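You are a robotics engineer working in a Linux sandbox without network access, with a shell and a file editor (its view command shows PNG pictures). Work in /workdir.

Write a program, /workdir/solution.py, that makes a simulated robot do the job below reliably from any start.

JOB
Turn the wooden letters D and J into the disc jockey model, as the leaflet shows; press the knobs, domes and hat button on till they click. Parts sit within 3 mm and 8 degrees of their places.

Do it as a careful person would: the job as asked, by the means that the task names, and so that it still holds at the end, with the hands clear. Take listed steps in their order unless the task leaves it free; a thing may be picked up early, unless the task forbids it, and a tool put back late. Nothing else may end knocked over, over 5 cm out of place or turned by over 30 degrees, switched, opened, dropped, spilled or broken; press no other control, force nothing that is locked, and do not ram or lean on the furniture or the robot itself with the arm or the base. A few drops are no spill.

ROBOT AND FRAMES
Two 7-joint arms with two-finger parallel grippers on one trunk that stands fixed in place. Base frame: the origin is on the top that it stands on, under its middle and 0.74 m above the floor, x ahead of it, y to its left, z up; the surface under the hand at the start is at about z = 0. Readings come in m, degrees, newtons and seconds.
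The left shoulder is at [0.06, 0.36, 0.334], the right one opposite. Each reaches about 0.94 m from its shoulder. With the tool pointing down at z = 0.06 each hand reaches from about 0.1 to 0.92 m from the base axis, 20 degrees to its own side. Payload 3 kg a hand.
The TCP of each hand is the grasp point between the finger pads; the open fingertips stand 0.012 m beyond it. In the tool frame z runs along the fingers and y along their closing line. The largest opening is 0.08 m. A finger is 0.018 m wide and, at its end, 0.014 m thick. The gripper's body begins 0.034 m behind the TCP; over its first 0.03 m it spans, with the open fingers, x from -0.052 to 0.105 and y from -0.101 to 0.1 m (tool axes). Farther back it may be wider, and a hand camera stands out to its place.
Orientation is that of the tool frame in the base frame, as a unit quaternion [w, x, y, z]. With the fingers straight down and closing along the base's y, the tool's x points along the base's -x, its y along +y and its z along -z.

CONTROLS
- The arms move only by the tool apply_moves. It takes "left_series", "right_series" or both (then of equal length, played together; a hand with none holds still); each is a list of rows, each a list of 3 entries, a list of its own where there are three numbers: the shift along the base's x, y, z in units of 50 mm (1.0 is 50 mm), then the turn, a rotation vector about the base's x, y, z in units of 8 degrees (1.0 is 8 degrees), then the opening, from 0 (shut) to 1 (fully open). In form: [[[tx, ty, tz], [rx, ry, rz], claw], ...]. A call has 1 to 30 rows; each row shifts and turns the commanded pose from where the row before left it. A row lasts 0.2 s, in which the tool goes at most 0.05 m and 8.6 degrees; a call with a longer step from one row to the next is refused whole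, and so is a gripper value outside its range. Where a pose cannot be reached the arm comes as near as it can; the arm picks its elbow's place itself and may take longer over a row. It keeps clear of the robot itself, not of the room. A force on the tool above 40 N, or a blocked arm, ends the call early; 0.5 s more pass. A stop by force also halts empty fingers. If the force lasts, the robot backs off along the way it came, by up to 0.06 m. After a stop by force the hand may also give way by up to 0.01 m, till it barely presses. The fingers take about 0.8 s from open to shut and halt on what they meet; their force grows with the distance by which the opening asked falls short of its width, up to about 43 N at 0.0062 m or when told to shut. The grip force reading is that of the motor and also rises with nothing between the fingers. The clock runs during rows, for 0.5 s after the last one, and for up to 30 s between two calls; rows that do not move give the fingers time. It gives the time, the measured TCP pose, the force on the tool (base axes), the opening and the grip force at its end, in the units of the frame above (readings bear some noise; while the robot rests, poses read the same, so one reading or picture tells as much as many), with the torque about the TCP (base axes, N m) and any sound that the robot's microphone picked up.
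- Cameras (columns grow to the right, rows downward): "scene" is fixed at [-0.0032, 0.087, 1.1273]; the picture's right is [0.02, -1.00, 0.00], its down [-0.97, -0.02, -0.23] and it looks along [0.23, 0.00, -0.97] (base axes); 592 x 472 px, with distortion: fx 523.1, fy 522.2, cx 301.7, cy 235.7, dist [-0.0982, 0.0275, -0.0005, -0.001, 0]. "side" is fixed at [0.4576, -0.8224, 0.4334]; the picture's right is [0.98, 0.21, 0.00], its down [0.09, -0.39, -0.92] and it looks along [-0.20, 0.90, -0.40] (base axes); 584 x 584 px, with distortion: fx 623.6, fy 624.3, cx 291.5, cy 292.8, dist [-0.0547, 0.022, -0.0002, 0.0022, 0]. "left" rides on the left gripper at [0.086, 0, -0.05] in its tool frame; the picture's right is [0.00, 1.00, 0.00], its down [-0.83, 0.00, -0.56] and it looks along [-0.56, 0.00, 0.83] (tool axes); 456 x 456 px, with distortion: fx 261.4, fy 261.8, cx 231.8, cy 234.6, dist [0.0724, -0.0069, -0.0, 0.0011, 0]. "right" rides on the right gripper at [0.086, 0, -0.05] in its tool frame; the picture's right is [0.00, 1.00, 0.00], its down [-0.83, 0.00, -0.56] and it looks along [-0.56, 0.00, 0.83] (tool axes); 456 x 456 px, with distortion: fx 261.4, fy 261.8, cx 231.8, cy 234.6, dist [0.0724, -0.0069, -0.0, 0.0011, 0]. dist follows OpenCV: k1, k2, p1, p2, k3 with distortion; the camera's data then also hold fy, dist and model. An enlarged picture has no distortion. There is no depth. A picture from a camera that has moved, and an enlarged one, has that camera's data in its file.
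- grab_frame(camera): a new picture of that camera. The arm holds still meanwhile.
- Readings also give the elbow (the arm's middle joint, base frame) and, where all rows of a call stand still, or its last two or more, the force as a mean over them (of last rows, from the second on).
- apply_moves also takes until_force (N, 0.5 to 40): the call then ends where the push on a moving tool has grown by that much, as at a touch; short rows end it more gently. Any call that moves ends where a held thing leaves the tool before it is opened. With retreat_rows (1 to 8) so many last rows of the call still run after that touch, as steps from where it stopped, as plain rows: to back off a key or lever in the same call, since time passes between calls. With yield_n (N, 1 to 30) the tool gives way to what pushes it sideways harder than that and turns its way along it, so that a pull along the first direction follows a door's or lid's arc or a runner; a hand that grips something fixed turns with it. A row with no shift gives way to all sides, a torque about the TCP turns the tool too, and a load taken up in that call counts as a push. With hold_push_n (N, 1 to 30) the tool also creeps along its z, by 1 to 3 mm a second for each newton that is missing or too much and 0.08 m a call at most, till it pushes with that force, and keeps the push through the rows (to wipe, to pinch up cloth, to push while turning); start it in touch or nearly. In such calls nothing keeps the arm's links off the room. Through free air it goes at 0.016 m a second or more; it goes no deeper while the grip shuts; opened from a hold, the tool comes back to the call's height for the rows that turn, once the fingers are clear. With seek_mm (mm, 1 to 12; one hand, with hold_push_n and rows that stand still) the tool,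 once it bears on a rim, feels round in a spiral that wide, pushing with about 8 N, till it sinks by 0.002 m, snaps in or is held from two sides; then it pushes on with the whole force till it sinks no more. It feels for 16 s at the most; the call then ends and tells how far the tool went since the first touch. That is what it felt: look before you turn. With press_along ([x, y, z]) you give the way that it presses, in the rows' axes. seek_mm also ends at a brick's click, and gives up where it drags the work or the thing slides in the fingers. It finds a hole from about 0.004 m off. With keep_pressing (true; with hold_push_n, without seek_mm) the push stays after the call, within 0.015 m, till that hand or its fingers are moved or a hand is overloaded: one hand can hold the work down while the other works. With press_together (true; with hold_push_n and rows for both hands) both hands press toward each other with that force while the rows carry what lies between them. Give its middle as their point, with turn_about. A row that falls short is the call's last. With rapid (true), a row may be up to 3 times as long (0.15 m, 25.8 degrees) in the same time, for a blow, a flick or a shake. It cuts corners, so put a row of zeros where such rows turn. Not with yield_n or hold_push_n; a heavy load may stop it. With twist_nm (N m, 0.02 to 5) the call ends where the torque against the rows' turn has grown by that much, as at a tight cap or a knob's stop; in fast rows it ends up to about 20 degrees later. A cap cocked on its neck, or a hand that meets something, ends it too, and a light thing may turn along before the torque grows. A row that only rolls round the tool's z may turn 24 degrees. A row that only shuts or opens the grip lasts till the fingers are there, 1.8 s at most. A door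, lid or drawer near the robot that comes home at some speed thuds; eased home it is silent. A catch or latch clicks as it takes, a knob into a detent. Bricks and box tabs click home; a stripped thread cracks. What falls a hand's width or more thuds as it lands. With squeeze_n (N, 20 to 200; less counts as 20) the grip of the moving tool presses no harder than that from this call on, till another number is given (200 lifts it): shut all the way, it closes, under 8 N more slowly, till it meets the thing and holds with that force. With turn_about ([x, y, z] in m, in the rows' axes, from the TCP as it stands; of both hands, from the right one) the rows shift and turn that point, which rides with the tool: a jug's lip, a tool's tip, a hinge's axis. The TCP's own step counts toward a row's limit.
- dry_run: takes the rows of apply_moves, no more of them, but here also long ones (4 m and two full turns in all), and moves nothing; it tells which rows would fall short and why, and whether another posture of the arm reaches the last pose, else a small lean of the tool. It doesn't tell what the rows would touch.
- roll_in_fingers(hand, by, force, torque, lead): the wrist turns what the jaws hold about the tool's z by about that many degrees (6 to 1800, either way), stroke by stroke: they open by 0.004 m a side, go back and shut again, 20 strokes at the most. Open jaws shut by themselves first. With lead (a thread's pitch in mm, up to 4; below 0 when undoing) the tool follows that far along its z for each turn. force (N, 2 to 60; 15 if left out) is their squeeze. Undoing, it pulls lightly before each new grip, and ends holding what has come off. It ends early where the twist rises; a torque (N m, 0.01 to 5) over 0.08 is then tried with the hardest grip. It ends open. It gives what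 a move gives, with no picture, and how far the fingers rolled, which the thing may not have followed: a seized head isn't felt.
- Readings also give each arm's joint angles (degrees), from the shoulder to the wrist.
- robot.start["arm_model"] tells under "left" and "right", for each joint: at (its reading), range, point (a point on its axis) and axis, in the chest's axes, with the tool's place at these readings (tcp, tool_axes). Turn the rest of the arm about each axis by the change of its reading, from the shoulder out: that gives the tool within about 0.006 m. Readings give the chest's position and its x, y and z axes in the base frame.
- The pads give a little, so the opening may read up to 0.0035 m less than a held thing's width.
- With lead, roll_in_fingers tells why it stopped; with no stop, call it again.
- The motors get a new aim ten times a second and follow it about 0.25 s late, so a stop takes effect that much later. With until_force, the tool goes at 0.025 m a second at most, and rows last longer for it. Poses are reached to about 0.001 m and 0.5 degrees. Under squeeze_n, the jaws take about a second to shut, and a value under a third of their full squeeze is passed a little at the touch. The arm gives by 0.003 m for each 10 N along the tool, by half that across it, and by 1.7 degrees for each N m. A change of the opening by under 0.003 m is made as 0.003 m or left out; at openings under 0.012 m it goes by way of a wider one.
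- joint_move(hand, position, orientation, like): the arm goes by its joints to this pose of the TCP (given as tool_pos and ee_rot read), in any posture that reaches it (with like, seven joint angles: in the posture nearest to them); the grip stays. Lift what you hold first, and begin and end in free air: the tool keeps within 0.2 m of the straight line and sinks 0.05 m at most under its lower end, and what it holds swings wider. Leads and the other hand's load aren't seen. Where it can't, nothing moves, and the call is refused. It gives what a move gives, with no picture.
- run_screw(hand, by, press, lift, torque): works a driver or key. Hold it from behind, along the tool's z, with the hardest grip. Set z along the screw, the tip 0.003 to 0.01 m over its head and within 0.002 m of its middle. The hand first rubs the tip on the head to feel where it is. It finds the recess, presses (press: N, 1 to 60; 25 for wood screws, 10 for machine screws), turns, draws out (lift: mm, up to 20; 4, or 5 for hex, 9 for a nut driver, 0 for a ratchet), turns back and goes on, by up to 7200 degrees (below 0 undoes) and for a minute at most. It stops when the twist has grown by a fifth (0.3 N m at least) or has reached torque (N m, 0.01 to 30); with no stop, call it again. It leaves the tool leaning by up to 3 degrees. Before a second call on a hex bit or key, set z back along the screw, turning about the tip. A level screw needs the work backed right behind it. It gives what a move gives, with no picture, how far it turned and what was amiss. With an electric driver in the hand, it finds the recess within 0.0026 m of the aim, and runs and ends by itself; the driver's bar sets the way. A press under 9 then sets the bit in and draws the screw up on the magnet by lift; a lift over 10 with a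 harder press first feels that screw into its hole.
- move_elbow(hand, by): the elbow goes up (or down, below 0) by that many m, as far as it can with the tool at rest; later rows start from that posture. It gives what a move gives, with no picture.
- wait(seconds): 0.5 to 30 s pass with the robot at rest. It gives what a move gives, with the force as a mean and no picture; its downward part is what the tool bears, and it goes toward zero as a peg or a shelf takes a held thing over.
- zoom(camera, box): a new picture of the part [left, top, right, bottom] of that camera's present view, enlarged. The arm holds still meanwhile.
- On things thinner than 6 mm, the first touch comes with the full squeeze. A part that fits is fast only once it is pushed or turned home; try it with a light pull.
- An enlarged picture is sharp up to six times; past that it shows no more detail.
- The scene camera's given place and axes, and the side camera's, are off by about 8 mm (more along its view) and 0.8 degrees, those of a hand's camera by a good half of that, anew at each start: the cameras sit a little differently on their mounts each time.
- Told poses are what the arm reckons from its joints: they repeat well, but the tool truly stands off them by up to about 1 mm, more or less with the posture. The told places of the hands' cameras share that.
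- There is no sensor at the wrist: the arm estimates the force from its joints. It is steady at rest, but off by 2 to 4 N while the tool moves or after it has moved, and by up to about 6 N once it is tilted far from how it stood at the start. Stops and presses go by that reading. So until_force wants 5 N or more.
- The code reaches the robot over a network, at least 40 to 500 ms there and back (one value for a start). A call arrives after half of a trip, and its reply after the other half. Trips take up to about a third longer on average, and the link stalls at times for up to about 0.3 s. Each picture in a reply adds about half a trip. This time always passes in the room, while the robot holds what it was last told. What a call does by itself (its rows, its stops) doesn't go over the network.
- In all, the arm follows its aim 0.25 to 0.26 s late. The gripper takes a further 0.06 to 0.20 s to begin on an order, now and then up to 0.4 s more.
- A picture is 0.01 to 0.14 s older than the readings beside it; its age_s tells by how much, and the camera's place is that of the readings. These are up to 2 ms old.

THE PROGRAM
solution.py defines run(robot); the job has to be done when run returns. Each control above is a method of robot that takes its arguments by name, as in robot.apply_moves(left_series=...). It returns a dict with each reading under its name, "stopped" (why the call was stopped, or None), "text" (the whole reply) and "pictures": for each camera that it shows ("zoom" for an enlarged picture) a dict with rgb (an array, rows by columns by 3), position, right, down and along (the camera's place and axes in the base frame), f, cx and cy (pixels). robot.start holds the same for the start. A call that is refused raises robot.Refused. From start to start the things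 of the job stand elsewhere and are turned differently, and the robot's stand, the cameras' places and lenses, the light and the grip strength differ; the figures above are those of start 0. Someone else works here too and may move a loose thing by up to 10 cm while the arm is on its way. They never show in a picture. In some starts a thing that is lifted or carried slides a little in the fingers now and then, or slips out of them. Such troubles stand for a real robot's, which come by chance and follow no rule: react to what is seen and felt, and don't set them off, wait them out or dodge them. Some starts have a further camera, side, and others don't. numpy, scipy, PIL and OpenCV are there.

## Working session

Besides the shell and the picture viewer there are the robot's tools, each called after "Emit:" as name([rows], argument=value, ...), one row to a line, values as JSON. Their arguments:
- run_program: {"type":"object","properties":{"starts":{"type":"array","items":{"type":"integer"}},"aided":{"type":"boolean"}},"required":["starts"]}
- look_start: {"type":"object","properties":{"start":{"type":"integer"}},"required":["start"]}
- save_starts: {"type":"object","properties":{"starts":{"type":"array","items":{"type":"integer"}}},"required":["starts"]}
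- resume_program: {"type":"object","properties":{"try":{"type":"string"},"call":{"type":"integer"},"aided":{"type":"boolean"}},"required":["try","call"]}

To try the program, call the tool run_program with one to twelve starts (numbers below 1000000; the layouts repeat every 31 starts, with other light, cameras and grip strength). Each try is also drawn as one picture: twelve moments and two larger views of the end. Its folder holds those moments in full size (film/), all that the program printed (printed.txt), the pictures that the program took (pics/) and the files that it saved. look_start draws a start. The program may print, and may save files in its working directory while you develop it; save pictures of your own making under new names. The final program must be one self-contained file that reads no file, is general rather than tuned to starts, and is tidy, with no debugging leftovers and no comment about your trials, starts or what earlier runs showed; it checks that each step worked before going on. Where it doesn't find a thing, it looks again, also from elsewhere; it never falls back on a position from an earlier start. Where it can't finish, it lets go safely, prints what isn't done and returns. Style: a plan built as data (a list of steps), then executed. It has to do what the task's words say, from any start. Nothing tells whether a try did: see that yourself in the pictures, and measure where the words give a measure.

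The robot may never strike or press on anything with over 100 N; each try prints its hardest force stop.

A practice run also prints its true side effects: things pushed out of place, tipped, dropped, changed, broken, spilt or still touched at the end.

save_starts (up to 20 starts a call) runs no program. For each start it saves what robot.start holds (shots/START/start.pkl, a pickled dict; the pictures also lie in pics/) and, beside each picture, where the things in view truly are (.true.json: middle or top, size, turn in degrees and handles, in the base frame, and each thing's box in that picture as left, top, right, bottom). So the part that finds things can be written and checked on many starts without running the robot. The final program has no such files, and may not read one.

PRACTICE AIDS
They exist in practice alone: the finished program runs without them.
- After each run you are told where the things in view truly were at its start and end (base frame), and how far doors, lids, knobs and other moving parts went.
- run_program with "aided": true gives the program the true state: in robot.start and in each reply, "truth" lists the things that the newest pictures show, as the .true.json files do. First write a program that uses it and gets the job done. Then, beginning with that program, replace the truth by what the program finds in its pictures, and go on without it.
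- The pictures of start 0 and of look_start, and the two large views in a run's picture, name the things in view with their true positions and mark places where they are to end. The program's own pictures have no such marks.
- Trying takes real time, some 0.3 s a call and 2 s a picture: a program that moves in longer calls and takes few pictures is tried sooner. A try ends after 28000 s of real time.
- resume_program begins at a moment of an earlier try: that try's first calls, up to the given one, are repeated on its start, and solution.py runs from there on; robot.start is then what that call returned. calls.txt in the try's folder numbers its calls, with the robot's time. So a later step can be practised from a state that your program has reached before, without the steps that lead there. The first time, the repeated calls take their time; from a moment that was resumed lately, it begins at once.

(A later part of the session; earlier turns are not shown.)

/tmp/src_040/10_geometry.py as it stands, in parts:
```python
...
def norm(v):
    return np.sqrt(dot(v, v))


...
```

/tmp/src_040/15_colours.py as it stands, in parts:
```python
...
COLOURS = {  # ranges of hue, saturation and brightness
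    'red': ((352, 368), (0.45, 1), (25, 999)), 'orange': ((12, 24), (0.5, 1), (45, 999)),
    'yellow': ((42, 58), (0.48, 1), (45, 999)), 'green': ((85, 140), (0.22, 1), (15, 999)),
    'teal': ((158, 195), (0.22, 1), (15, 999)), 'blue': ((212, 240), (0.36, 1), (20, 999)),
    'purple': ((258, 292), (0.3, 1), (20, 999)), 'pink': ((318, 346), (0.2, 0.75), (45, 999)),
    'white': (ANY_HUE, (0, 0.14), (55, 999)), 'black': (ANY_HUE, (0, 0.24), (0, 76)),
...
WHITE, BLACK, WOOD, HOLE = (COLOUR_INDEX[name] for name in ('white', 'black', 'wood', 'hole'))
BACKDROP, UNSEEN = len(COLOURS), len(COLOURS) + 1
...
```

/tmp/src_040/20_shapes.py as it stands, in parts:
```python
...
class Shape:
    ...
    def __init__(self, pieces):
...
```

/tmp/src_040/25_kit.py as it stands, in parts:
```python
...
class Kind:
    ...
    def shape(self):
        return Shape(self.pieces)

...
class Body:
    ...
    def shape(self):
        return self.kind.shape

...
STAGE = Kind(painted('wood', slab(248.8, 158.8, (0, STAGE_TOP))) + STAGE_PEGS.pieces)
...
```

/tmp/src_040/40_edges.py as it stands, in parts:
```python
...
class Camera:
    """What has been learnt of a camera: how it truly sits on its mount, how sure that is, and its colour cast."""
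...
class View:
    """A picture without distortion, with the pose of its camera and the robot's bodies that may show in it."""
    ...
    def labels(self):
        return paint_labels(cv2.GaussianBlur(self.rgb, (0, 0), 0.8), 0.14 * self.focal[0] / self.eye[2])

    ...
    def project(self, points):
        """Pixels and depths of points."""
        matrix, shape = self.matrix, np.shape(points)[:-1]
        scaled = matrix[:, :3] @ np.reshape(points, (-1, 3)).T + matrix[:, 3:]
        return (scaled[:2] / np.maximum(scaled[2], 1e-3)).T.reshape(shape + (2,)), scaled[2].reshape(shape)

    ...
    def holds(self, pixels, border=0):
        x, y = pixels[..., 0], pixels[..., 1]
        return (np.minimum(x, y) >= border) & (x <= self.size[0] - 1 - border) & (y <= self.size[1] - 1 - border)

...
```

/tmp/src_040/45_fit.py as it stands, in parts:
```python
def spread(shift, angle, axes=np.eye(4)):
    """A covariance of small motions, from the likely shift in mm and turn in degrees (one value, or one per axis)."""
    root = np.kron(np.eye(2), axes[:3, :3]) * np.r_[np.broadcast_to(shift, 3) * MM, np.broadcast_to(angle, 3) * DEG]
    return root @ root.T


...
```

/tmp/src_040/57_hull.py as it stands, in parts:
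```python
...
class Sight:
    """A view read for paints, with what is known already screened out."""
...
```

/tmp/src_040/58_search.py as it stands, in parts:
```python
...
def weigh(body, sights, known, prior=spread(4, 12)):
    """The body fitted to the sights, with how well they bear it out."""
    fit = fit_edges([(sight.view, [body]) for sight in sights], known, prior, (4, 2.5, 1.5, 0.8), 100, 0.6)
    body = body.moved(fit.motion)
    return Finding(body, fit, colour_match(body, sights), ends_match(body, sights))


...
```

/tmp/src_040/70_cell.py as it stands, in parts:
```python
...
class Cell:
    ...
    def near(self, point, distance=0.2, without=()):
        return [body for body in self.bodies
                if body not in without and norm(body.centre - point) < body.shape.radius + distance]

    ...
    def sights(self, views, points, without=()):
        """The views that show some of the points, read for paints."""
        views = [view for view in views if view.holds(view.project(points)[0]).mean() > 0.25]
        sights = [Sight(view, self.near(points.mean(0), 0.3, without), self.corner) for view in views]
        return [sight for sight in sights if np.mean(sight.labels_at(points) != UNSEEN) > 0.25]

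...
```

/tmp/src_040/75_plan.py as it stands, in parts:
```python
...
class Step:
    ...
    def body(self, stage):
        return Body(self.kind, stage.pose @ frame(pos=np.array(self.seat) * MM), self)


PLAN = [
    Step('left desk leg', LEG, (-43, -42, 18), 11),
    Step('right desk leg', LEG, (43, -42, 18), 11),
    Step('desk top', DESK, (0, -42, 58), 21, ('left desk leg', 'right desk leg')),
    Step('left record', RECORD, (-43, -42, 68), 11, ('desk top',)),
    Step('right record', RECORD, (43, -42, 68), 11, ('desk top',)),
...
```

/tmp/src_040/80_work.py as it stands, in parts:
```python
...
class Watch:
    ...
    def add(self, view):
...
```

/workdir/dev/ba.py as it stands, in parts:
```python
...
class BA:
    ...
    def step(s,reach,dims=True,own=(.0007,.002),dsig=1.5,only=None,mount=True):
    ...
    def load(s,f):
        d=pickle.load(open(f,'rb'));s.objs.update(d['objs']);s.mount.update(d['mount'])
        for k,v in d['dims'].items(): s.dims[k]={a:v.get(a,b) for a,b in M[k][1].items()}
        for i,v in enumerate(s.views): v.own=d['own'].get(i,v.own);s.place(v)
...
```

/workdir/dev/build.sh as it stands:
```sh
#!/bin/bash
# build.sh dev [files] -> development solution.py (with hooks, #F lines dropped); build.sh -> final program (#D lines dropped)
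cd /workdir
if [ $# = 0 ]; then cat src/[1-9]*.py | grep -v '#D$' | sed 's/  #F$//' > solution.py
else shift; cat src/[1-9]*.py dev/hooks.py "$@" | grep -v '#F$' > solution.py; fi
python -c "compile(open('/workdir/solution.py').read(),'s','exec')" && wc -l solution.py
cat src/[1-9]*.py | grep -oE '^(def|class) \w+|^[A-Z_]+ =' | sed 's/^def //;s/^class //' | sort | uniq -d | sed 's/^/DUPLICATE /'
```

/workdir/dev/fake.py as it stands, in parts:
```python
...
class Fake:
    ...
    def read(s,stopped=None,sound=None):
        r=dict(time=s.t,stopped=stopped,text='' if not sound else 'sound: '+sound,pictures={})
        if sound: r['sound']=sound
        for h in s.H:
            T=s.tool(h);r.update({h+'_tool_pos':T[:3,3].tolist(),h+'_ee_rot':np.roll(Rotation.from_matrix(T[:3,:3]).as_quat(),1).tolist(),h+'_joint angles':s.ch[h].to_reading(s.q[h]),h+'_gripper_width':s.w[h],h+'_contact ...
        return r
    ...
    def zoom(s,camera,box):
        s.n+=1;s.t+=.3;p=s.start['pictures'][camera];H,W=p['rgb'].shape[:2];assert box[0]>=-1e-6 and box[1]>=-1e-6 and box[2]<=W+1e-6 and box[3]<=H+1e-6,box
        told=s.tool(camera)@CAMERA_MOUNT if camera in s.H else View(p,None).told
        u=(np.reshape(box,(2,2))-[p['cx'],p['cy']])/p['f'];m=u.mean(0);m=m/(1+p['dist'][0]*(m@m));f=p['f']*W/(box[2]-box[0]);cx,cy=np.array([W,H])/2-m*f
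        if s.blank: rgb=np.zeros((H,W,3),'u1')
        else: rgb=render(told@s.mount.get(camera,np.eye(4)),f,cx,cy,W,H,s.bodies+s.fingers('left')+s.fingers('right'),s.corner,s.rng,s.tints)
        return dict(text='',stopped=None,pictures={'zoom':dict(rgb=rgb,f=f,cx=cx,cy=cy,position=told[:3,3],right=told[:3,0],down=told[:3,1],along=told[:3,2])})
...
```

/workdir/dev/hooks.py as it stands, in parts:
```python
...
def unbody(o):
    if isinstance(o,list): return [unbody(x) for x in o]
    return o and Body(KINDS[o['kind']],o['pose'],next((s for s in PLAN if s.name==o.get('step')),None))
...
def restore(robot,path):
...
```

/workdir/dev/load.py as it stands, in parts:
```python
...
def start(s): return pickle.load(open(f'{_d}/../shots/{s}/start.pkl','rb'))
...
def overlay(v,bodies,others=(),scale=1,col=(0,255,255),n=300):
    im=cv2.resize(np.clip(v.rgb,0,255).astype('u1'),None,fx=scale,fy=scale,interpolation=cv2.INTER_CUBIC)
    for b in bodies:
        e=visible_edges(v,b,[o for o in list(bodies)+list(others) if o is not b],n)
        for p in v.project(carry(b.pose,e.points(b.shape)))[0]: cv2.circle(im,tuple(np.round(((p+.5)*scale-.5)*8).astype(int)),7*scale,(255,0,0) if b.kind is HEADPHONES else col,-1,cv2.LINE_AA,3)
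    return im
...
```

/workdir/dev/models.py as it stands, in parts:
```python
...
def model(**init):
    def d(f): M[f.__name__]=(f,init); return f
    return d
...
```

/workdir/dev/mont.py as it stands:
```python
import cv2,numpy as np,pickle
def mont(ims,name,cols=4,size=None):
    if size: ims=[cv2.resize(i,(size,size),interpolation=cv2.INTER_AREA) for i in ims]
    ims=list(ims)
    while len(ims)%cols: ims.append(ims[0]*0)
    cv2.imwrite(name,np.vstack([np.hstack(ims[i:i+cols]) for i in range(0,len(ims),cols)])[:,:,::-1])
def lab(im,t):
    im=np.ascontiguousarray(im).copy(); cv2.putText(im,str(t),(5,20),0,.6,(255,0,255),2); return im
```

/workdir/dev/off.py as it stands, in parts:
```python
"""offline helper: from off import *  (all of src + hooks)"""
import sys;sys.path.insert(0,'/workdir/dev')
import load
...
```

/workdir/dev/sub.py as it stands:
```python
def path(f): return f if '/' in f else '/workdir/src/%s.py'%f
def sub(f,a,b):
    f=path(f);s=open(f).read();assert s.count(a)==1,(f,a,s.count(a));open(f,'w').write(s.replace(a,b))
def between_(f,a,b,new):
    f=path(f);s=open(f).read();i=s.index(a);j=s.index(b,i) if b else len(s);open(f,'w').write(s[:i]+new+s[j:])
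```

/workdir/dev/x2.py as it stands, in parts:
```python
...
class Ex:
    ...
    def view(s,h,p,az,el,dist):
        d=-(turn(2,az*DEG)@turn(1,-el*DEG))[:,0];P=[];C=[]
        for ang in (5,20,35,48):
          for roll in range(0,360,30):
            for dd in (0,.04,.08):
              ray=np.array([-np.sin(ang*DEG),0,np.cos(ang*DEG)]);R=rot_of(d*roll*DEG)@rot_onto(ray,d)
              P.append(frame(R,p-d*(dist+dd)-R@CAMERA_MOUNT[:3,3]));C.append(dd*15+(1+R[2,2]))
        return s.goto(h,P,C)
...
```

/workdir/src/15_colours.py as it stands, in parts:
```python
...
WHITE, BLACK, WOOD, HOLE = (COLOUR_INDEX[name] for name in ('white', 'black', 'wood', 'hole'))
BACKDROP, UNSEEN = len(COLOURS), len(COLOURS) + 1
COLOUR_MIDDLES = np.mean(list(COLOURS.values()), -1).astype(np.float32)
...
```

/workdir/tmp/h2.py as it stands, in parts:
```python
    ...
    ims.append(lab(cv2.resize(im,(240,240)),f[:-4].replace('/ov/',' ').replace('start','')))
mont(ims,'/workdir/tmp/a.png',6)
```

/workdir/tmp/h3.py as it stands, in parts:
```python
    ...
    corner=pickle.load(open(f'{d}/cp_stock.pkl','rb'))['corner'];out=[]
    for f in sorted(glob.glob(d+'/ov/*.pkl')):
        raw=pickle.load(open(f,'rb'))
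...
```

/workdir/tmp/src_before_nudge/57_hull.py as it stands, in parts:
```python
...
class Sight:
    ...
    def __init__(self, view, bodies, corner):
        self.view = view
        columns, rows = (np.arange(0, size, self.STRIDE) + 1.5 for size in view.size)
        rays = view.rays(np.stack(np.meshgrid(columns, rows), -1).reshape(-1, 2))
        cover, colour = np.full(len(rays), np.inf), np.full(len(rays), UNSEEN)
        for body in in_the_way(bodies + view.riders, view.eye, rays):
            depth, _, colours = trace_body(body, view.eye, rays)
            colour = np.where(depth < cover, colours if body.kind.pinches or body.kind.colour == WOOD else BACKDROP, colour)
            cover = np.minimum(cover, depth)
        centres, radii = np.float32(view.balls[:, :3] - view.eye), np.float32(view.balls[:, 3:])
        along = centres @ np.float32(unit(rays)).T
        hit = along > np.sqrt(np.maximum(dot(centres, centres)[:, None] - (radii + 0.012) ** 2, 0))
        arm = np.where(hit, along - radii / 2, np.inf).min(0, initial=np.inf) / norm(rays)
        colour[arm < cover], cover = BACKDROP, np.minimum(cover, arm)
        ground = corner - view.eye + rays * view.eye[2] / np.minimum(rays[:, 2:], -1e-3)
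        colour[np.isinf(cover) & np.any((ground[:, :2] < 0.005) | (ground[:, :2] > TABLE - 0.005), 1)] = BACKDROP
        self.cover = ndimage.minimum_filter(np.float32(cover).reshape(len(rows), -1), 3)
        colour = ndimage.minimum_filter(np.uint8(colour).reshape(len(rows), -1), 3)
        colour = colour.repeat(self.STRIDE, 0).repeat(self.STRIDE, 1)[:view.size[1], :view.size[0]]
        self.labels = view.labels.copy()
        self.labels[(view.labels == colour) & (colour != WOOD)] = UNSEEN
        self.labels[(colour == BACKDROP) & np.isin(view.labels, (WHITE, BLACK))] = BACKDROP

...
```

```bash
cd /workdir; cat > /tmp/ed.py <<'E'
from sub import *
sub('15_colours',"BACKDROP, UNSEEN = len(COLOURS), len(COLOURS) + 1","BACKDROP, KNOWN, UNSEEN = range(len(COLOURS), len(COLOURS) + 3)  # no part's paint; a known part's; hidden")
sub('57_hull',"self.labels[(view.labels == colour) & (colour != WOOD)] = UNSEEN","self.labels[(view.labels == colour) & (colour != WOOD)] = KNOWN")
E
PYTHONPATH=dev python /tmp/ed.py; cat dev/off.py; cat > tmp/va.py <<'E'
"""verify on present parts, and on phantoms at seats that are still empty: old labels against new"""
import sys;sys.path.insert(0,'/workdir/dev')
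from off import *
import off
G=Sight.__init__.__globals__
NEW=G['KNOWN']
def view_of(o):
    c=Camera();c.correction,c.covariance,c.gain=o['corr'],o['cov'],o['gain']
    v=View.__new__(View);v.raw=o['raw'];v.focal=o['focal'];v.middle=o['middle'];v.told=o['told'];v.riders=unbody(o['riders']);v.balls=o['balls'];v.camera=c;v.size=np.array(v.raw.shape[1::-1]);return v
def judge(c,part,view):
    out=[]
    for lab in (UNSEEN,NEW):
        G['KNOWN']=lab
        s=c.sights([view],part.cloud,[part])
        if not s: out.append(None);continue
        f=weigh(part,s,c.near(part.centre,without=[part]),spread((1.2,1.2,3),4))
        out.append((f.fit.share,f.colour,f.fit.evidence,f.plausible,f.convincing))
    return out
res={}
for run in sys.argv[1:]:
    c=restore(None,sorted(glob.glob(run+'/cp_s1*.pkl'))[-1]);seen=set()
    for f in sorted(glob.glob(run+'/ov/*.pkl')):
        d=pickle.load(open(f,'rb'))
        if len(d['bodies'])!=1 or not d['bodies'][0]['step']: continue
        b=unbody(d['bodies'][0]);others=unbody(d['others']);v=view_of(d['view'])
        stage=[o for o in others if o.kind is STAGE]
        if not stage or any(r.kind.pinches for r in v.riders): continue
        part=b.step.body(stage[0]);c.model=stage+[o for o in others if o.step]+[part];c.loose=[o for o in others if not o.step and o.kind.pinches]
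        res.setdefault(('present',part.step.name),[]).append(judge(c,part,v))
        names={o.step.name for o in c.model[1:]}
        for st in PLAN:
            if st.name not in names and names.issuperset(st.after) and PLAN.index(st)>PLAN.index(part.step) and (st.name,part.step.name) not in seen:
                ph=st.body(stage[0])
                if v.holds(v.project(ph.cloud)[0]).mean()>.5:
                    seen.add((st.name,part.step.name));res.setdefault(('absent',st.name),[]).append(judge(c,ph,v))
for k in sorted(res,key=lambda k:(k[0],[s.name for s in PLAN].index(k[1]))):
    R=res[k];txt=''
    for i in (0,1):
        r=np.array([x[i] for x in R if x[i]]).reshape(-1,5)
        txt+=' | unseen %d plaus %d conv %d'%(len(R)-len(r),r[:,3].sum(),r[:,4].sum())+(' share %.2f-%.2f col %.2f-%.2f'%(r[:,0].min(),r[:,0].max(),r[:,1].min(),r[:,1].max()) if len(r) else '')
    print('%-7s %-14s n%d'%(*k,len(R)),txt)
E
time python tmp/va.py runs/039_start25[03478] runs/039_start26[45] runs/038_start20[458]
```

```text
"""offline helper: from off import *  (all of src + hooks)"""
import sys;sys.path.insert(0,'/workdir/dev')
import load
from load import *
_s=open('/workdir/dev/hooks.py').read().replace("KINDS={k:v for k,v in globals().items() if isinstance(v,Kind)}","")
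exec(_s,vars(load))
from load import *
absent  desk top       n5  | unseen 0 plaus 0 conv 0 share 0.19-0.26 col 0.41-0.47 | unseen 0 plaus 0 conv 0 share 0.19-0.26 col 0.38-0.41
absent  left record    n10  | unseen 10 plaus 0 conv 0 | unseen 0 plaus 0 conv 0 share 0.14-0.37 col 0.17-0.20
absent  right record   n10  | unseen 9 plaus 0 conv 0 share 0.28-0.28 col 0.17-0.17 | unseen 0 plaus 0 conv 0 share 0.14-0.30 col 0.15-0.20
absent  mixer          n28  | unseen 28 plaus 0 conv 0 | unseen 0 plaus 0 conv 0 share 0.09-0.53 col 0.00-0.19
absent  rear knob      n10  | unseen 9 plaus 0 conv 0 share 0.11-0.11 col 0.08-0.08 | unseen 0 plaus 0 conv 0 share 0.11-0.24 col 0.00-0.04
absent  front knob     n20  | unseen 17 plaus 0 conv 0 share 0.09-0.16 col 0.05-0.14 | unseen 0 plaus 0 conv 0 share 0.07-0.27 col 0.00-0.07
absent  trousers       n22  | unseen 3 plaus 0 conv 0 share 0.10-0.34 col 0.05-0.30 | unseen 3 plaus 0 conv 0 share 0.10-0.34 col 0.05-0.30
absent  shirt          n10  | unseen 4 plaus 0 conv 0 share 0.18-0.38 col 0.01-0.47 | unseen 0 plaus 0 conv 0 share 0.18-0.51 col 0.00-0.43
absent  reaching arm   n10  | unseen 2 plaus 1 conv 0 share 0.24-0.61 col 0.22-0.80 | unseen 1 plaus 1 conv 0 share 0.24-0.61 col 0.24-0.68
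absent  raised arm     n20  | unseen 10 plaus 2 conv 0 share 0.01-0.65 col 0.00-0.85 | unseen 8 plaus 2 conv 0 share 0.01-0.65 col 0.00-0.97
absent  J head         n15  | unseen 0 plaus 0 conv 0 share 0.13-0.60 col 0.00-0.19 | unseen 0 plaus 0 conv 0 share 0.13-0.60 col 0.00-0.14
absent  D hat          n10  | unseen 0 plaus 0 conv 0 share 0.28-0.60 col 0.00-0.29 | unseen 0 plaus 0 conv 0 share 0.28-0.60 col 0.00-0.27
absent  headphones     n10  | unseen 3 plaus 0 conv 0 share 0.16-0.26 col 0.00-0.00 | unseen 0 plaus 0 conv 0 share 0.16-0.31 col 0.00-0.01
absent  hat button     n15  | unseen 1 plaus 5 conv 5 share 0.10-0.98 col 0.09-1.00 | unseen 0 plaus 5 conv 5 share 0.10-0.98 col 0.01-1.00
absent  left speaker   n34  | unseen 9 plaus 0 conv 0 share 0.04-0.46 col 0.00-0.29 | unseen 9 plaus 0 conv 0 share 0.04-0.46 col 0.00-0.29
absent  right speaker  n42  | unseen 23 plaus 0 conv 0 share 0.11-0.34 col 0.02-0.36 | unseen 23 plaus 0 conv 0 share 0.11-0.34 col 0.03-0.36
absent  left dome      n13  | unseen 5 plaus 0 conv 0 share 0.02-0.35 col 0.00-0.02 | unseen 3 plaus 0 conv 0 share 0.02-0.35 col 0.00-0.01
absent  right dome     n10  | unseen 3 plaus 0 conv 0 share 0.06-0.35 col 0.00-0.10 | unseen 0 plaus 0 conv 0 share 0.06-0.46 col 0.00-0.04
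present left desk leg  n10  | unseen 0 plaus 10 conv 10 share 0.92-0.99 col 0.77-0.98 | unseen 0 plaus 10 conv 10 share 0.92-0.99 col 0.77-0.98
present right desk leg n10  | unseen 0 plaus 10 conv 10 share 0.89-1.00 col 0.73-0.99 | unseen 0 plaus 10 conv 10 share 0.89-1.00 col 0.73-0.99
present desk top       n10  | unseen 0 plaus 10 conv 10 share 0.92-0.98 col 0.97-1.00 | unseen 0 plaus 10 conv 10 share 0.92-0.98 col 0.97-1.00
present left record    n26  | unseen 0 plaus 23 conv 20 share 0.46-0.97 col 0.24-0.96 | unseen 0 plaus 23 conv 21 share 0.46-0.97 col 0.28-0.93
present right record   n27  | unseen 0 plaus 23 conv 20 share 0.50-1.00 col 0.13-0.97 | unseen 0 plaus 23 conv 22 share 0.50-1.00 col 0.14-0.94
present mixer          n11  | unseen 0 plaus 11 conv 10 share 0.62-0.99 col 0.71-0.97 | unseen 0 plaus 11 conv 10 share 0.62-0.99 col 0.71-0.97
present rear knob      n26  | unseen 0 plaus 26 conv 25 share 0.84-0.99 col 0.51-1.00 | unseen 0 plaus 26 conv 25 share 0.84-0.99 col 0.51-1.00
present front knob     n25  | unseen 0 plaus 25 conv 25 share 0.88-1.00 col 0.66-0.99 | unseen 0 plaus 25 conv 25 share 0.88-1.00 col 0.66-0.99
present trousers       n11  | unseen 0 plaus 10 conv 10 share 0.89-0.99 col 0.45-0.99 | unseen 0 plaus 10 conv 10 share 0.89-0.99 col 0.45-0.99
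present shirt          n10  | unseen 0 plaus 10 conv 10 share 0.93-0.98 col 0.77-0.94 | unseen 0 plaus 10 conv 10 share 0.93-0.98 col 0.77-0.93
present reaching arm   n34  | unseen 0 plaus 34 conv 31 share 0.61-1.00 col 0.84-1.00 | unseen 0 plaus 34 conv 31 share 0.61-1.00 col 0.92-1.00
present raised arm     n33  | unseen 0 plaus 33 conv 32 share 0.66-1.00 col 0.78-1.00 | unseen 0 plaus 33 conv 32 share 0.66-1.00 col 0.90-1.00
present J head         n10  | unseen 0 plaus 10 conv 10 share 0.92-0.99 col 0.71-0.97 | unseen 0 plaus 10 conv 10 share 0.92-0.99 col 0.71-0.97
present D hat          n10  | unseen 0 plaus 10 conv 10 share 0.90-0.99 col 0.79-0.91 | unseen 0 plaus 10 conv 10 share 0.90-0.99 col 0.77-0.86
present headphones     n12  | unseen 0 plaus 12 conv 12 share 0.85-1.00 col 0.83-0.97 | unseen 0 plaus 12 conv 12 share 0.85-1.00 col 0.83-0.97
present hat button     n22  | unseen 0 plaus 22 conv 22 share 0.88-1.00 col 0.92-1.00 | unseen 0 plaus 22 conv 22 share 0.88-1.00 col 0.92-1.00
present left speaker   n19  | unseen 0 plaus 19 conv 17 share 0.75-1.00 col 0.54-1.00 | unseen 0 plaus 19 conv 17 share 0.75-1.00 col 0.54-1.00
present right speaker  n18  | unseen 0 plaus 18 conv 17 share 0.97-1.00 col 0.54-0.97 | unseen 0 plaus 18 conv 17 share 0.97-1.00 col 0.54-0.97
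present left dome      n24  | unseen 0 plaus 24 conv 24 share 0.81-0.95 col 0.98-1.00 | unseen 0 plaus 24 conv 24 share 0.81-0.95 col 0.97-1.00
present right dome     n23  | unseen 0 plaus 23 conv 23 share 0.82-0.93 col 0.95-1.00 | unseen 0 plaus 23 conv 23 share 0.82-0.93 col 0.95-1.00
real	4m22.715s
user	4m20.527s
sys	0m8.390s
```

```bash
cd /workdir
cat > tmp/vb.py <<'E'
import sys;sys.path.insert(0,'/workdir/dev')
from off import *
src=open('/workdir/tmp/va.py').read();exec(src[src.index('G=Sight'):src.index('res={}')])
ims=[];st=next(s for s in PLAN if s.name=='hat button')
for run in sys.argv[1:]:
    c=restore(None,sorted(glob.glob(run+'/cp_s1*.pkl'))[-1]);seen=set()
    for f in sorted(glob.glob(run+'/ov/*.pkl')):
        d=pickle.load(open(f,'rb'))
        if len(d['bodies'])!=1 or not d['bodies'][0]['step']: continue
        b=unbody(d['bodies'][0]);others=unbody(d['others']);stage=[o for o in others if o.kind is STAGE]
        names={o.step.name for o in others if o.step}|{b.step.name}
        if not stage or st.name in names or 'headphones' not in names or b.step.name in seen: continue
        v=view_of(d['view']);ph=st.body(stage[0])
        if v.holds(v.project(ph.cloud)[0]).mean()<=.5: continue
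        seen.add(b.step.name);c.model=stage+[o for o in others if o.step]+[b];c.loose=[]
        r=judge(c,ph,v)[1]
        if r and r[3]: print(f,b.step.name,r,norm(ph.centre-b.centre));ims.append(lab(cv2.resize(overlay(v,[ph]),(330,330)),b.step.name))
mont(ims,'/workdir/tmp/a.png',len(ims))
E
python tmp/vb.py runs/039_start25[03478] runs/039_start26[45] runs/038_start20[458]
```

```text
runs/039_start253/ov/0681_206.pkl left record (np.float64(0.9752577319587626), np.float64(0.9999610720940358), np.float64(78.35592388335064), np.True_, np.True_) 0.15638147620270912
runs/039_start253/ov/0724_208.pkl raised arm (np.float64(0.8694927707666487), np.float64(0.9907543106355527), np.float64(31.376140199600307), np.True_, np.True_) 0.10420037031827516
runs/039_start253/ov/0724_209.pkl reaching arm (np.float64(0.9383825225852477), np.float64(0.9549602551304095), np.float64(77.87191613399807), np.True_, np.True_) 0.11963230415732995
runs/039_start253/ov/0724_210.pkl front knob (np.float64(0.8694927707666487), np.float64(0.9907543106355527), np.float64(31.376140199600307), np.True_, np.True_) 0.14057175235486402
runs/039_start253/ov/0724_211.pkl rear knob (np.float64(0.8694927707666487), np.float64(0.9907543106355527), np.float64(31.376140199600307), np.True_, np.True_) 0.12787223956977392
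```

View /workdir/tmp/a.png

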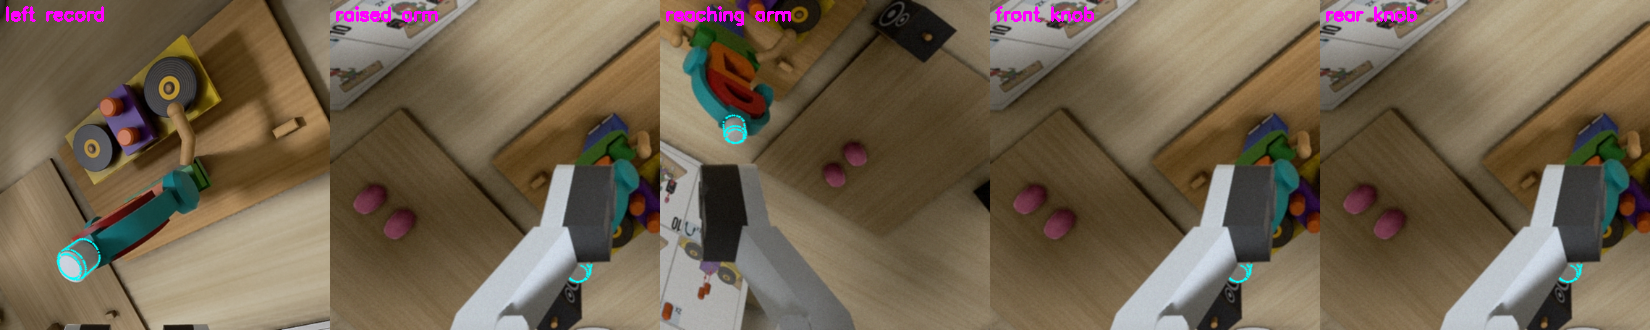

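```bash
cd /workdir; awk '/== hat button/{p=1} p{print} /== left speaker/{if(p)exit}' runs/039_start253/log.txt | cut -c1-190 | grep -v "watch\|load" | head -60; grep -h "verify .* record" runs/03[89]_start*/log.txt | awk '{for(i=1;i<=NF;i++){if($i=="views")v=$(i+1);if($i=="share")s=$(i+1);if($i=="colour")c=$(i+1)}; if(s<0.76||c<0.62) print}' | cut -c1-170
```

```text
[1105|2104| 265|635] == hat button 0
[1105|2105| 265|635] take BUTTON(248,-84,13.9)y-1^4 right cost 1.14 w 15 lean 15 15 
[1121|2119| 266|646]    miss [-0.42 -0.37  0.66] mm [-0.4  0.3  0. ] deg width 13.8 force 37 [2.7 0.9 2.3]
[1136|2156| 267|659]    push 9 True [0.57 0.56 3.65] mm [0.2 0.3 0.2] deg [-1.1 -0.8  0. ] ['heard: snap']
[1141|2164| 268|663]    verify hat button [-0.65 -2.05  3.6 ] mm [ 0.  -0.1  0.2] deg views 1 share 0.88 of 80 colour 0.97 rival 0.00
[1157|2178| 268|670]    verify hat button [-0.25 -2.33  3.09] mm [-0.6  0.3 -0.2] deg views 3 share 0.93 of 234 colour 0.98 rival 0.00
[1164|2185| 270|675]    verify hat button [-0.26 -2.46  3.  ] mm [-0.5 -0.2  0. ] deg views 5 share 0.93 of 388 colour 0.98 rival 0.00
[1164|2185| 270|675] TROUBLE hat button Setback('the part does not sit as it should') 
[1164|2185| 270|675] == hat button 1
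[1164|2185| 270|675] review [0.303 0.067 0.   ]
[1180|2200| 271|681]    model [-0.67 -2.97  2.22] mm [-0.   0.1 -0.2] deg share 0.81 of 5999
[1180|2200| 271|681]    verify headphones [0.78 0.38 0.08] mm [ 0.1  0.1 -0.1] deg views 2 share 0.89 of 530 colour 0.87 rival 0.00
[1180|2201| 272|681]    verify raised arm [-0.06  0.88  0.83] mm [ 4.3 -0.2  0.1] deg views 2 share 0.94 of 255 colour 0.92 rival 0.23
[1180|2201| 272|681]    verify reaching arm [0.81 0.99 0.38] mm [ 4.6 -4.6  1.3] deg views 2 share 0.95 of 154 colour 0.97 rival 0.04
[1180|2202| 272|681]    verify front knob [ 0.02 -0.06  0.96] mm [-0.3 -0.1  0.3] deg views 2 share 0.96 of 159 colour 0.82 rival 0.00
[1180|2202| 273|681]    verify rear knob [-0.18 -0.42  1.05] mm [-0.8  0.6 -0. ] deg views 2 share 0.92 of 158 colour 0.78 rival 0.00
[1180|2202| 273|681]    verify right record [-0.12 -0.14  0.27] mm [ 0.2 -1.2 -0.1] deg views 2 share 0.89 of 340 colour 0.64 rival 0.00
[1180|2202| 273|681]    verify left record [-0.14 -0.53 -0.96] mm [1.2 0.  0.2] deg views 1 share 0.80 of 182 colour 0.94 rival 0.00
[1180|2203| 273|681] review table ['BUTTON']
[1216|2268| 276|724]    model [-0.19 -0.48  0.73] mm [-0.1  0.  -0.1] deg share 0.82 of 8129
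[1216|2269| 276|724]    verify headphones [ 0.31  0.37 -0.15] mm [ 0.3 -0.2 -0.5] deg views 2 share 0.81 of 610 colour 0.85 rival 0.00
[1216|2270| 277|724]    verify raised arm [0.09 1.   0.95] mm [ 4.3 -0.4  0.2] deg views 2 share 0.84 of 201 colour 0.87 rival 0.10
[1216|2271| 277|724]    verify reaching arm [0.24 0.93 0.72] mm [ 4.6 -3.6  1. ] deg views 2 share 0.83 of 195 colour 0.88 rival 0.12
[1216|2272| 278|724]    verify front knob [-0.28  0.09  1.16] mm [-0.8  0.6 -0.1] deg views 3 share 0.90 of 219 colour 0.79 rival 0.00
[1216|2273| 278|724]    verify rear knob [-0.38 -0.17  1.1 ] mm [-0.9  0.2 -0.4] deg views 3 share 0.89 of 221 colour 0.80 rival 0.00
[1216|2274| 278|724]    verify right record [-0.11  0.61  0.54] mm [ 2.  -1.8  0.3] deg views 3 share 0.85 of 537 colour 0.64 rival 0.00
[1216|2274| 279|724]    verify left record [-0.49 -0.17 -0.05] mm [ 1.3  0.6 -0. ] deg views 2 share 0.79 of 317 colour 0.72 rival 0.00
[1216|2283| 284|724]    examine BUTTON(337,-303,-2.7)y153^94 views 4 share 0.32 colour 0.80 rival -61938757.20
[1216|2285| 285|724]    examine BUTTON(427,-363,4.2)y-14^90 views 3 share 0.49 colour 0.48 rival -0.24
[1216|2287| 286|724]    examine BUTTON(280,-403,4.5)y119^65 views 2 share 0.57 colour 0.53 rival 0.78
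[1239|2309| 289|728]    examine BUTTON(280,-403,2.7)y44^114 views 4 share 0.44 colour 0.30 rival -4560508.62
[1239|2310| 289|728]    examine BUTTON(212,-560,3.2)y5^115 views 2 share 0.45 colour 1.00 rival -6.36
[1239|2314| 292|728]    examine BUTTON(311,-304,8.4)y-111^56 views 4 share 0.30 colour 0.66 rival -56837636.22
[1239|2319| 294|728]    examine BUTTON(309,-306,1.3)y44^69 views 4 share 0.33 colour 0.66 rival -54636867.89
[1239|2322| 295|728]    examine BUTTON(314,122,207.4)y-165 views 4 share 0.95 colour 1.00 rival 0.54
[1239|2322| 295|728] == left speaker 0
[1107|1929| 215|729]    verify right record [0.18 0.47 0.01] mm [ 1.  -1.1  0.2] deg views 2 share 0.85 of 341 colour 0.43 rival 0.00
[1118|1939| 216|733]    verify left record [-0.19 -0.1  -0.2 ] mm [-0.5 -1.5 -0.2] deg views 2 share 0.87 of 355 colour 0.46 rival 0.00
[1589|2656| 259|911]    verify left record [ 0.38  0.31 -0.1 ] mm [-1.7 -1.5  0.3] deg views 2 share 0.88 of 386 colour 0.56 rival 0.00
[ 406| 718|  92|241]    verify right record [ 0.51 -1.03 -1.83] mm [ 3.7  5.1 -0.6] deg views 1 share 0.49 of 190 colour 0.87 rival 0.00
[1988|3523| 672|1093]    verify right record [ 0.31  0.1  -0.06] mm [ 0.1 -1.   0. ] deg views 3 share 0.87 of 555 colour 0.57 rival 0.00
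[2001|3534| 673|1099]    verify left record [ 0.02 -0.51 -0.12] mm [-1.  -0.6  0. ] deg views 2 share 0.96 of 339 colour 0.50 rival 0.00
[2009|3543| 674|1105]    verify left record [ 0.12 -0.32 -0.34] mm [ 0.6  0.7 -0.2] deg views 4 share 0.87 of 680 colour 0.61 rival 0.00
[1829|3487| 615|966]    verify right record [-0.29  0.06 -1.06] mm [ 0.5 -0.1  0.3] deg views 3 share 0.90 of 539 colour 0.59 rival 0.00
[1391|2485| 368|885]    verify right record [-0.24  0.04 -0.73] mm [ 0.4  1.3 -0.2] deg views 3 share 0.87 of 521 colour 0.57 rival 0.00
[1403|2497| 369|891]    verify left record [-0.11  0.24 -0.8 ] mm [1.2 1.6 0.2] deg views 3 share 0.92 of 541 colour 0.60 rival 0.00
[1412|2507| 370|897]    verify left record [-0.07  0.06 -0.88] mm [ 0.7 -0.2  0.2] deg views 5 share 0.91 of 815 colour 0.60 rival 0.00
[1494|2991| 430|877]    verify left record [-0.26 -0.13 -1.43] mm [ 0.4 -0.6  0.2] deg views 3 share 0.92 of 473 colour 0.58 rival 0.00
[ 428| 852| 126|254]    verify right record [ 1.2  -0.72 -2.01] mm [ 5.3  4.2 -0.1] deg views 1 share 0.50 of 189 colour 0.82 rival 0.00
[1525|3375| 483|919]    verify right record [-0.4   0.26 -1.1 ] mm [-0.3 -0.3 -0.3] deg views 2 share 0.97 of 341 colour 0.56 rival 0.00
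[1538|3386| 484|924]    verify left record [-0.49 -0.3  -0.68] mm [-2.8  0.1 -0. ] deg views 2 share 0.85 of 378 colour 0.61 rival 0.00
[1126|2158| 212|759]    verify right record [ 0.14  0.31 -0.97] mm [ 0.4 -1.3  0.1] deg views 3 share 0.93 of 482 colour 0.52 rival 0.00
[1142|2171| 213|764]    verify right record [ 0.14  0.08 -0.67] mm [ 0.2 -0.6  0.9] deg views 5 share 0.86 of 817 colour 0.61 rival 0.00
[ 499| 995| 156|264]    verify left record [ 1.68  0.2  -1.75] mm [-2.1  6.6  0.2] deg views 1 share 0.46 of 190 colour 0.96 rival 0.00
[1366|2577| 328|835]    verify right record [-0.04  0.12 -0.59] mm [ 0.4 -1.1 -0.4] deg views 3 share 0.87 of 567 colour 0.55 rival 0.00
[1669|2881| 263|824]    verify left record [ 0.11 -0.08  0.4 ] mm [-2.9 -1.6 -0.1] deg views 1 share 0.76 of 124 colour 0.42 rival 0.00
[1683|2907| 264|830]    verify left record [ 0.24  0.31 -0.25] mm [-1.6  0.   1.2] deg views 3 share 0.67 of 447 colour 0.64 rival 0.00
[1695|2926| 266|836]    verify left record [ 0.4   0.44 -0.63] mm [-1.4  0.7  1.5] deg views 5 share 0.74 of 798 colour 0.66 rival 0.00
[1756|3023| 277|863]    verify right record [-0.06  0.31  0.14] mm [-1.2 -2.4  0.2] deg views 2 share 0.89 of 372 colour 0.32 rival 0.00
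[1771|3041| 278|869]    verify right record [-0.21  0.38 -0.64] mm [-1.4 -1.   0.3] deg views 4 share 0.84 of 720 colour 0.54 rival 0.00
[1784|3055| 280|875]    verify right record [-0.13  0.19 -1.18] mm [ 0.  -0.6  0.5] deg views 6 share 0.81 of 1101 colour 0.55 rival 0.00
[2255|3789| 403|1086]    verify right record [-0.65  0.14 -0.27] mm [ 0.9  0.5 -0.2] deg views 2 share 0.83 of 407 colour 0.35 rival 0.00
[2263|3796| 404|1090]    verify right record [-0.58  0.29 -0.87] mm [-1.3 -0.3  0.6] deg views 4 share 0.89 of 764 colour 0.56 rival 0.00
[2274|3806| 405|1095]    verify right record [-0.51 -0.02 -1.17] mm [-0.7 -0.1  0. ] deg views 6 share 0.83 of 1135 colour 0.51 rival 0.00
[2274|3806| 405|1095]    verify left record [-0.06  1.13  0.43] mm [2.  0.6 0.8] deg views 2 share 0.84 of 292 colour 0.55 rival 0.00
[2291|3820| 406|1102]    verify left record [-0.07  0.76 -0.49] mm [-0.   0.3  1. ] deg views 4 share 0.71 of 631 colour 0.62 rival 0.00
[2305|3833| 407|1108]    verify left record [-0.08  0.73 -0.69] mm [ 0.1 -0.5  1.5] deg views 6 share 0.72 of 943 colour 0.60 rival 0.00
```

```bash
cd /workdir; dev/build.sh; cp solution.py /tmp/final_041.py; cat > solution.py <<'E'
def run(robot):
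    reply = robot.zoom(camera='scene', box=[150, 100, 400, 350])
    for thing in reply.get('truth', []):
        if 'record' in str(thing.get('name')) or 'disc' in str(thing.get('name')):
            print(thing)
E
```

```text
3240 solution.py
```

Emit:
resume_program(try="040_start339", call=277, aided=true)

```text
start 339: the program ran to its end; ended at 484 s after 1 calls; force stops 0; side effects: dj mixer is still touched; picture: runs/041_start339/film.png
truly, at the start (base frame, m): model stage middle [0.336, 0.061, 0.015], turned -91.0 degrees; toy speaker middle [0.422, 0.562, 0.035], turned 69.0 degrees; desk leg middle [0.448, 0.421, 0.037], turned 98.0 degrees; toy record middle [0.21, 0.178, 0.005], turned 21.0 degrees; toy speaker middle [0.591, 0.344, 0.035], turned 24.0 degrees; desk leg middle [0.304, 0.292, 0.037], turned -70.0 degrees; toy record middle [0.466, 0.305, 0.011], turned -122.0 degrees; desk top middle [0.305, 0.402, 0.015], turned -90.0 degrees; mixer block middle [0.214, 0.533, 0.011], turned -160.0 degrees; trouser block middle [0.471, -0.038, 0.028], turned 147.0 degrees; shirt block middle [0.249, -0.214, 0.03], turned -89.0 degrees; reaching arm middle [0.265, -0.293, 0.012], turned -89.0 degrees; raised arm middle [0.285, -0.112, 0.025], turned 24.0 degrees; j-shaped head middle [0.608, -0.18, 0.031], turned -137.0 degrees; d-shaped hat middle [0.34, -0.233, 0.031], turned 170.0 degrees; toy headphones middle [0.468, -0.176, 0.017], turned 150.0 degrees
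truly, at the end (base frame, m): model stage middle [0.336, 0.062, 0.015], turned -91.0 degrees; toy speaker middle [0.422, 0.562, 0.035], turned 69.0 degrees; desk leg middle [0.295, 0.105, 0.049], turned 30.0 degrees; toy record middle [0.481, 0.172, 0.005], turned -93.0 degrees; toy speaker middle [0.591, 0.344, 0.035], turned 24.0 degrees; desk leg middle [0.294, 0.019, 0.049], turned -78.0 degrees; toy record middle [0.294, 0.019, 0.073], turned 114.0 degrees; desk top middle [0.294, 0.062, 0.067], turned 89.0 degrees; mixer block middle [0.294, 0.062, 0.117], turned 89.0 degrees; trouser block middle [0.471, -0.038, 0.028], turned 147.0 degrees; shirt block middle [0.249, -0.214, 0.03], turned -89.0 degrees; reaching arm middle [0.265, -0.293, 0.012], turned -89.0 degrees; raised arm middle [0.285, -0.112, 0.025], turned 24.0 degrees; j-shaped head middle [0.608, -0.18, 0.031], turned -137.0 degrees; d-shaped hat middle [0.34, -0.233, 0.031], turned 170.0 degrees; toy headphones middle [0.468, -0.176, 0.017], turned 150.0 degrees
{'name': 'toy record', 'centre': [0.481, 0.172, 0.005], 'size': [0.042, 0.042, 0.009], 'yaw': -93.0, 'tilt': 180, 'foot_top_z': [0.0, 0.009]}
{'name': 'toy record', 'centre': [0.294, 0.019, 0.073], 'size': [0.042, 0.042, 0.009], 'yaw': 114.0, 'tilt': 0, 'foot_top_z': [0.068, 0.077]}
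```

```bash
cd /workdir; cp /tmp/final_041.py solution.py; ls runs | tail -3
```

```text
040_start339
040_start340
041_start339
```

```bash
cd /workdir; ls runs/041_start339/film; python - <<'E'
import sys,glob;sys.path.insert(0,'dev')
from mont import *
fs=sorted(glob.glob('runs/041_start339/film/*.png'))[-6:]
ims=[lab(cv2.resize(cv2.imread(f)[...,::-1],None,fx=560/cv2.imread(f).shape[1],fy=560/cv2.imread(f).shape[1]),f.split('/')[-1]) for f in fs]
mont(ims,'tmp/a.png',3)
E
```

```text
00_0s.png
01_16s.png
02_43s.png
03_71s.png
04_91s.png
05_116s.png
06_184s.png
07_229s.png
08_284s.png
09_337s.png
10_425s.png
11_484s.png
```

View /workdir/tmp/a.png

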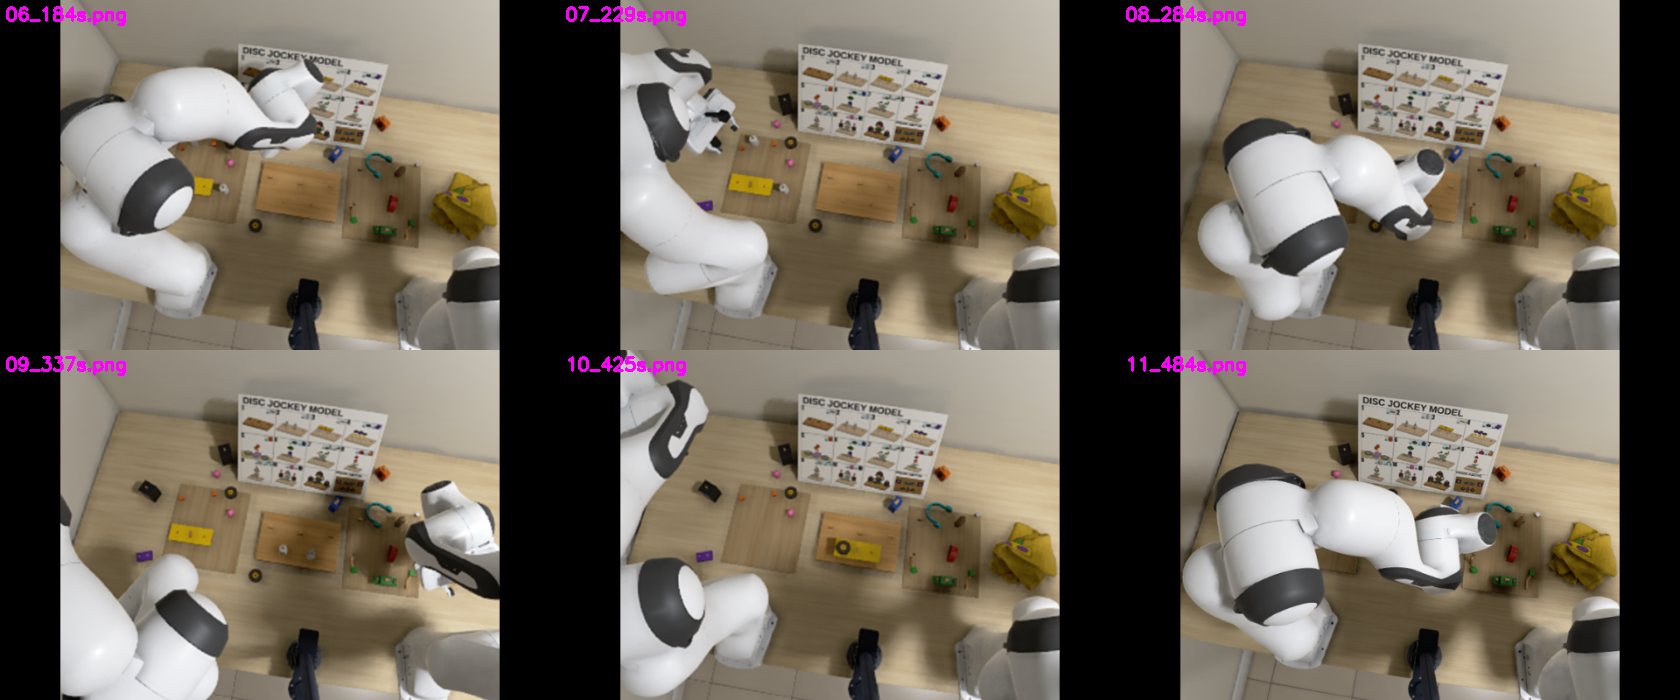

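```bash
cd /workdir; cat > /tmp/probe.py <<'E'
def run(robot):
    print(robot.start['text'])
    for camera in ('scene', 'side', 'left'):
        try:
            reply = robot.grab_frame(camera=camera)
        except robot.Refused:
            continue
        for thing in reply.get('truth', []):
            if 'record' in str(thing.get('name')):
                print(camera, thing)
E
cp /tmp/probe.py solution.py
```

```text
(no output)
```

Emit:
resume_program(try="040_start339", call=259, aided=true)

```text
start 339: the program ran to its end; ended at 456 s after 3 calls; force stops 0; side effects: none; picture: runs/042_start339/film.png
truly, at the start (base frame, m): model stage middle [0.336, 0.061, 0.015], turned -91.0 degrees; toy speaker middle [0.422, 0.562, 0.035], turned 69.0 degrees; desk leg middle [0.448, 0.421, 0.037], turned 98.0 degrees; toy record middle [0.21, 0.178, 0.005], turned 21.0 degrees; toy speaker middle [0.591, 0.344, 0.035], turned 24.0 degrees; desk leg middle [0.304, 0.292, 0.037], turned -70.0 degrees; toy record middle [0.466, 0.305, 0.011], turned -122.0 degrees; desk top middle [0.305, 0.402, 0.015], turned -90.0 degrees; mixer block middle [0.214, 0.533, 0.011], turned -160.0 degrees; trouser block middle [0.471, -0.038, 0.028], turned 147.0 degrees; shirt block middle [0.249, -0.214, 0.03], turned -89.0 degrees; reaching arm middle [0.265, -0.293, 0.012], turned -89.0 degrees; raised arm middle [0.285, -0.112, 0.025], turned 24.0 degrees; j-shaped head middle [0.608, -0.18, 0.031], turned -137.0 degrees; d-shaped hat middle [0.34, -0.233, 0.031], turned 170.0 degrees; toy headphones middle [0.468, -0.176, 0.017], turned 150.0 degrees
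truly, at the end (base frame, m): model stage middle [0.336, 0.062, 0.015], turned -91.0 degrees; toy speaker middle [0.422, 0.562, 0.035], turned 69.0 degrees; desk leg middle [0.295, 0.105, 0.049], turned 30.0 degrees; toy record middle [0.481, 0.172, 0.005], turned -93.0 degrees; toy speaker middle [0.591, 0.344, 0.035], turned 24.0 degrees; desk leg middle [0.294, 0.019, 0.049], turned -78.0 degrees; toy record middle [0.294, 0.019, 0.073], turned 114.0 degrees; desk top middle [0.294, 0.062, 0.067], turned 89.0 degrees; trouser block middle [0.471, -0.038, 0.028], turned 147.0 degrees; shirt block middle [0.249, -0.214, 0.03], turned -89.0 degrees; reaching arm middle [0.265, -0.293, 0.012], turned -89.0 degrees; raised arm middle [0.285, -0.112, 0.025], turned 24.0 degrees; j-shaped head middle [0.608, -0.18, 0.031], turned -137.0 degrees; d-shaped hat middle [0.34, -0.233, 0.031], turned 170.0 degrees; toy headphones middle [0.468, -0.176, 0.017], turned 150.0 degrees; mixer knob middle [0.421, 0.46, 0.014], turned 96.0 degrees
2.67 times; it has an f, cx and cy of its own
scene {'name': 'toy record', 'centre': [0.481, 0.172, 0.005], 'size': [0.042, 0.042, 0.009], 'yaw': -93.0, 'tilt': 180, 'foot_top_z': [0.0, 0.009]}
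scene {'name': 'toy record', 'centre': [0.294, 0.019, 0.073], 'size': [0.042, 0.042, 0.009], 'yaw': 114.0, 'tilt': 0, 'foot_top_z': [0.068, 0.077]}
side {'name': 'toy record', 'centre': [0.481, 0.172, 0.005], 'size': [0.042, 0.042, 0.009], 'yaw': -93.0, 'tilt': 180, 'foot_top_z': [0.0, 0.009]}
side {'name': 'toy record', 'centre': [0.294, 0.019, 0.073], 'size': [0.042, 0.042, 0.009], 'yaw': 114.0, 'tilt': 0, 'foot_top_z': [0.068, 0.077]}
left {'name': 'toy record', 'centre': [0.481, 0.172, 0.005], 'size': [0.042, 0.042, 0.009], 'yaw': -93.0, 'tilt': 180, 'foot_top_z': [0.0, 0.009]}
left {'name': 'toy record', 'centre': [0.294, 0.019, 0.073], 'size': [0.042, 0.042, 0.009], 'yaw': 114.0, 'tilt': 0, 'foot_top_z': [0.068, 0.077]}
```

```bash
cd /workdir; cp /tmp/final_041.py solution.py; ls runs/042_start339/*
```

```text
runs/042_start339/calls.txt
runs/042_start339/film.png
runs/042_start339/printed.txt
runs/042_start339/solution.py

runs/042_start339/film:
00_0s.png
01_16s.png
02_43s.png
03_71s.png
04_91s.png
05_116s.png
06_184s.png
07_229s.png
08_284s.png
09_337s.png
10_425s.png
11_456s.png

runs/042_start339/pics:
294_zoom.json
294_zoom.png
295_scene.json
295_scene.png
296_side.json
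296_side.png
297_left.json
297_left.png
```

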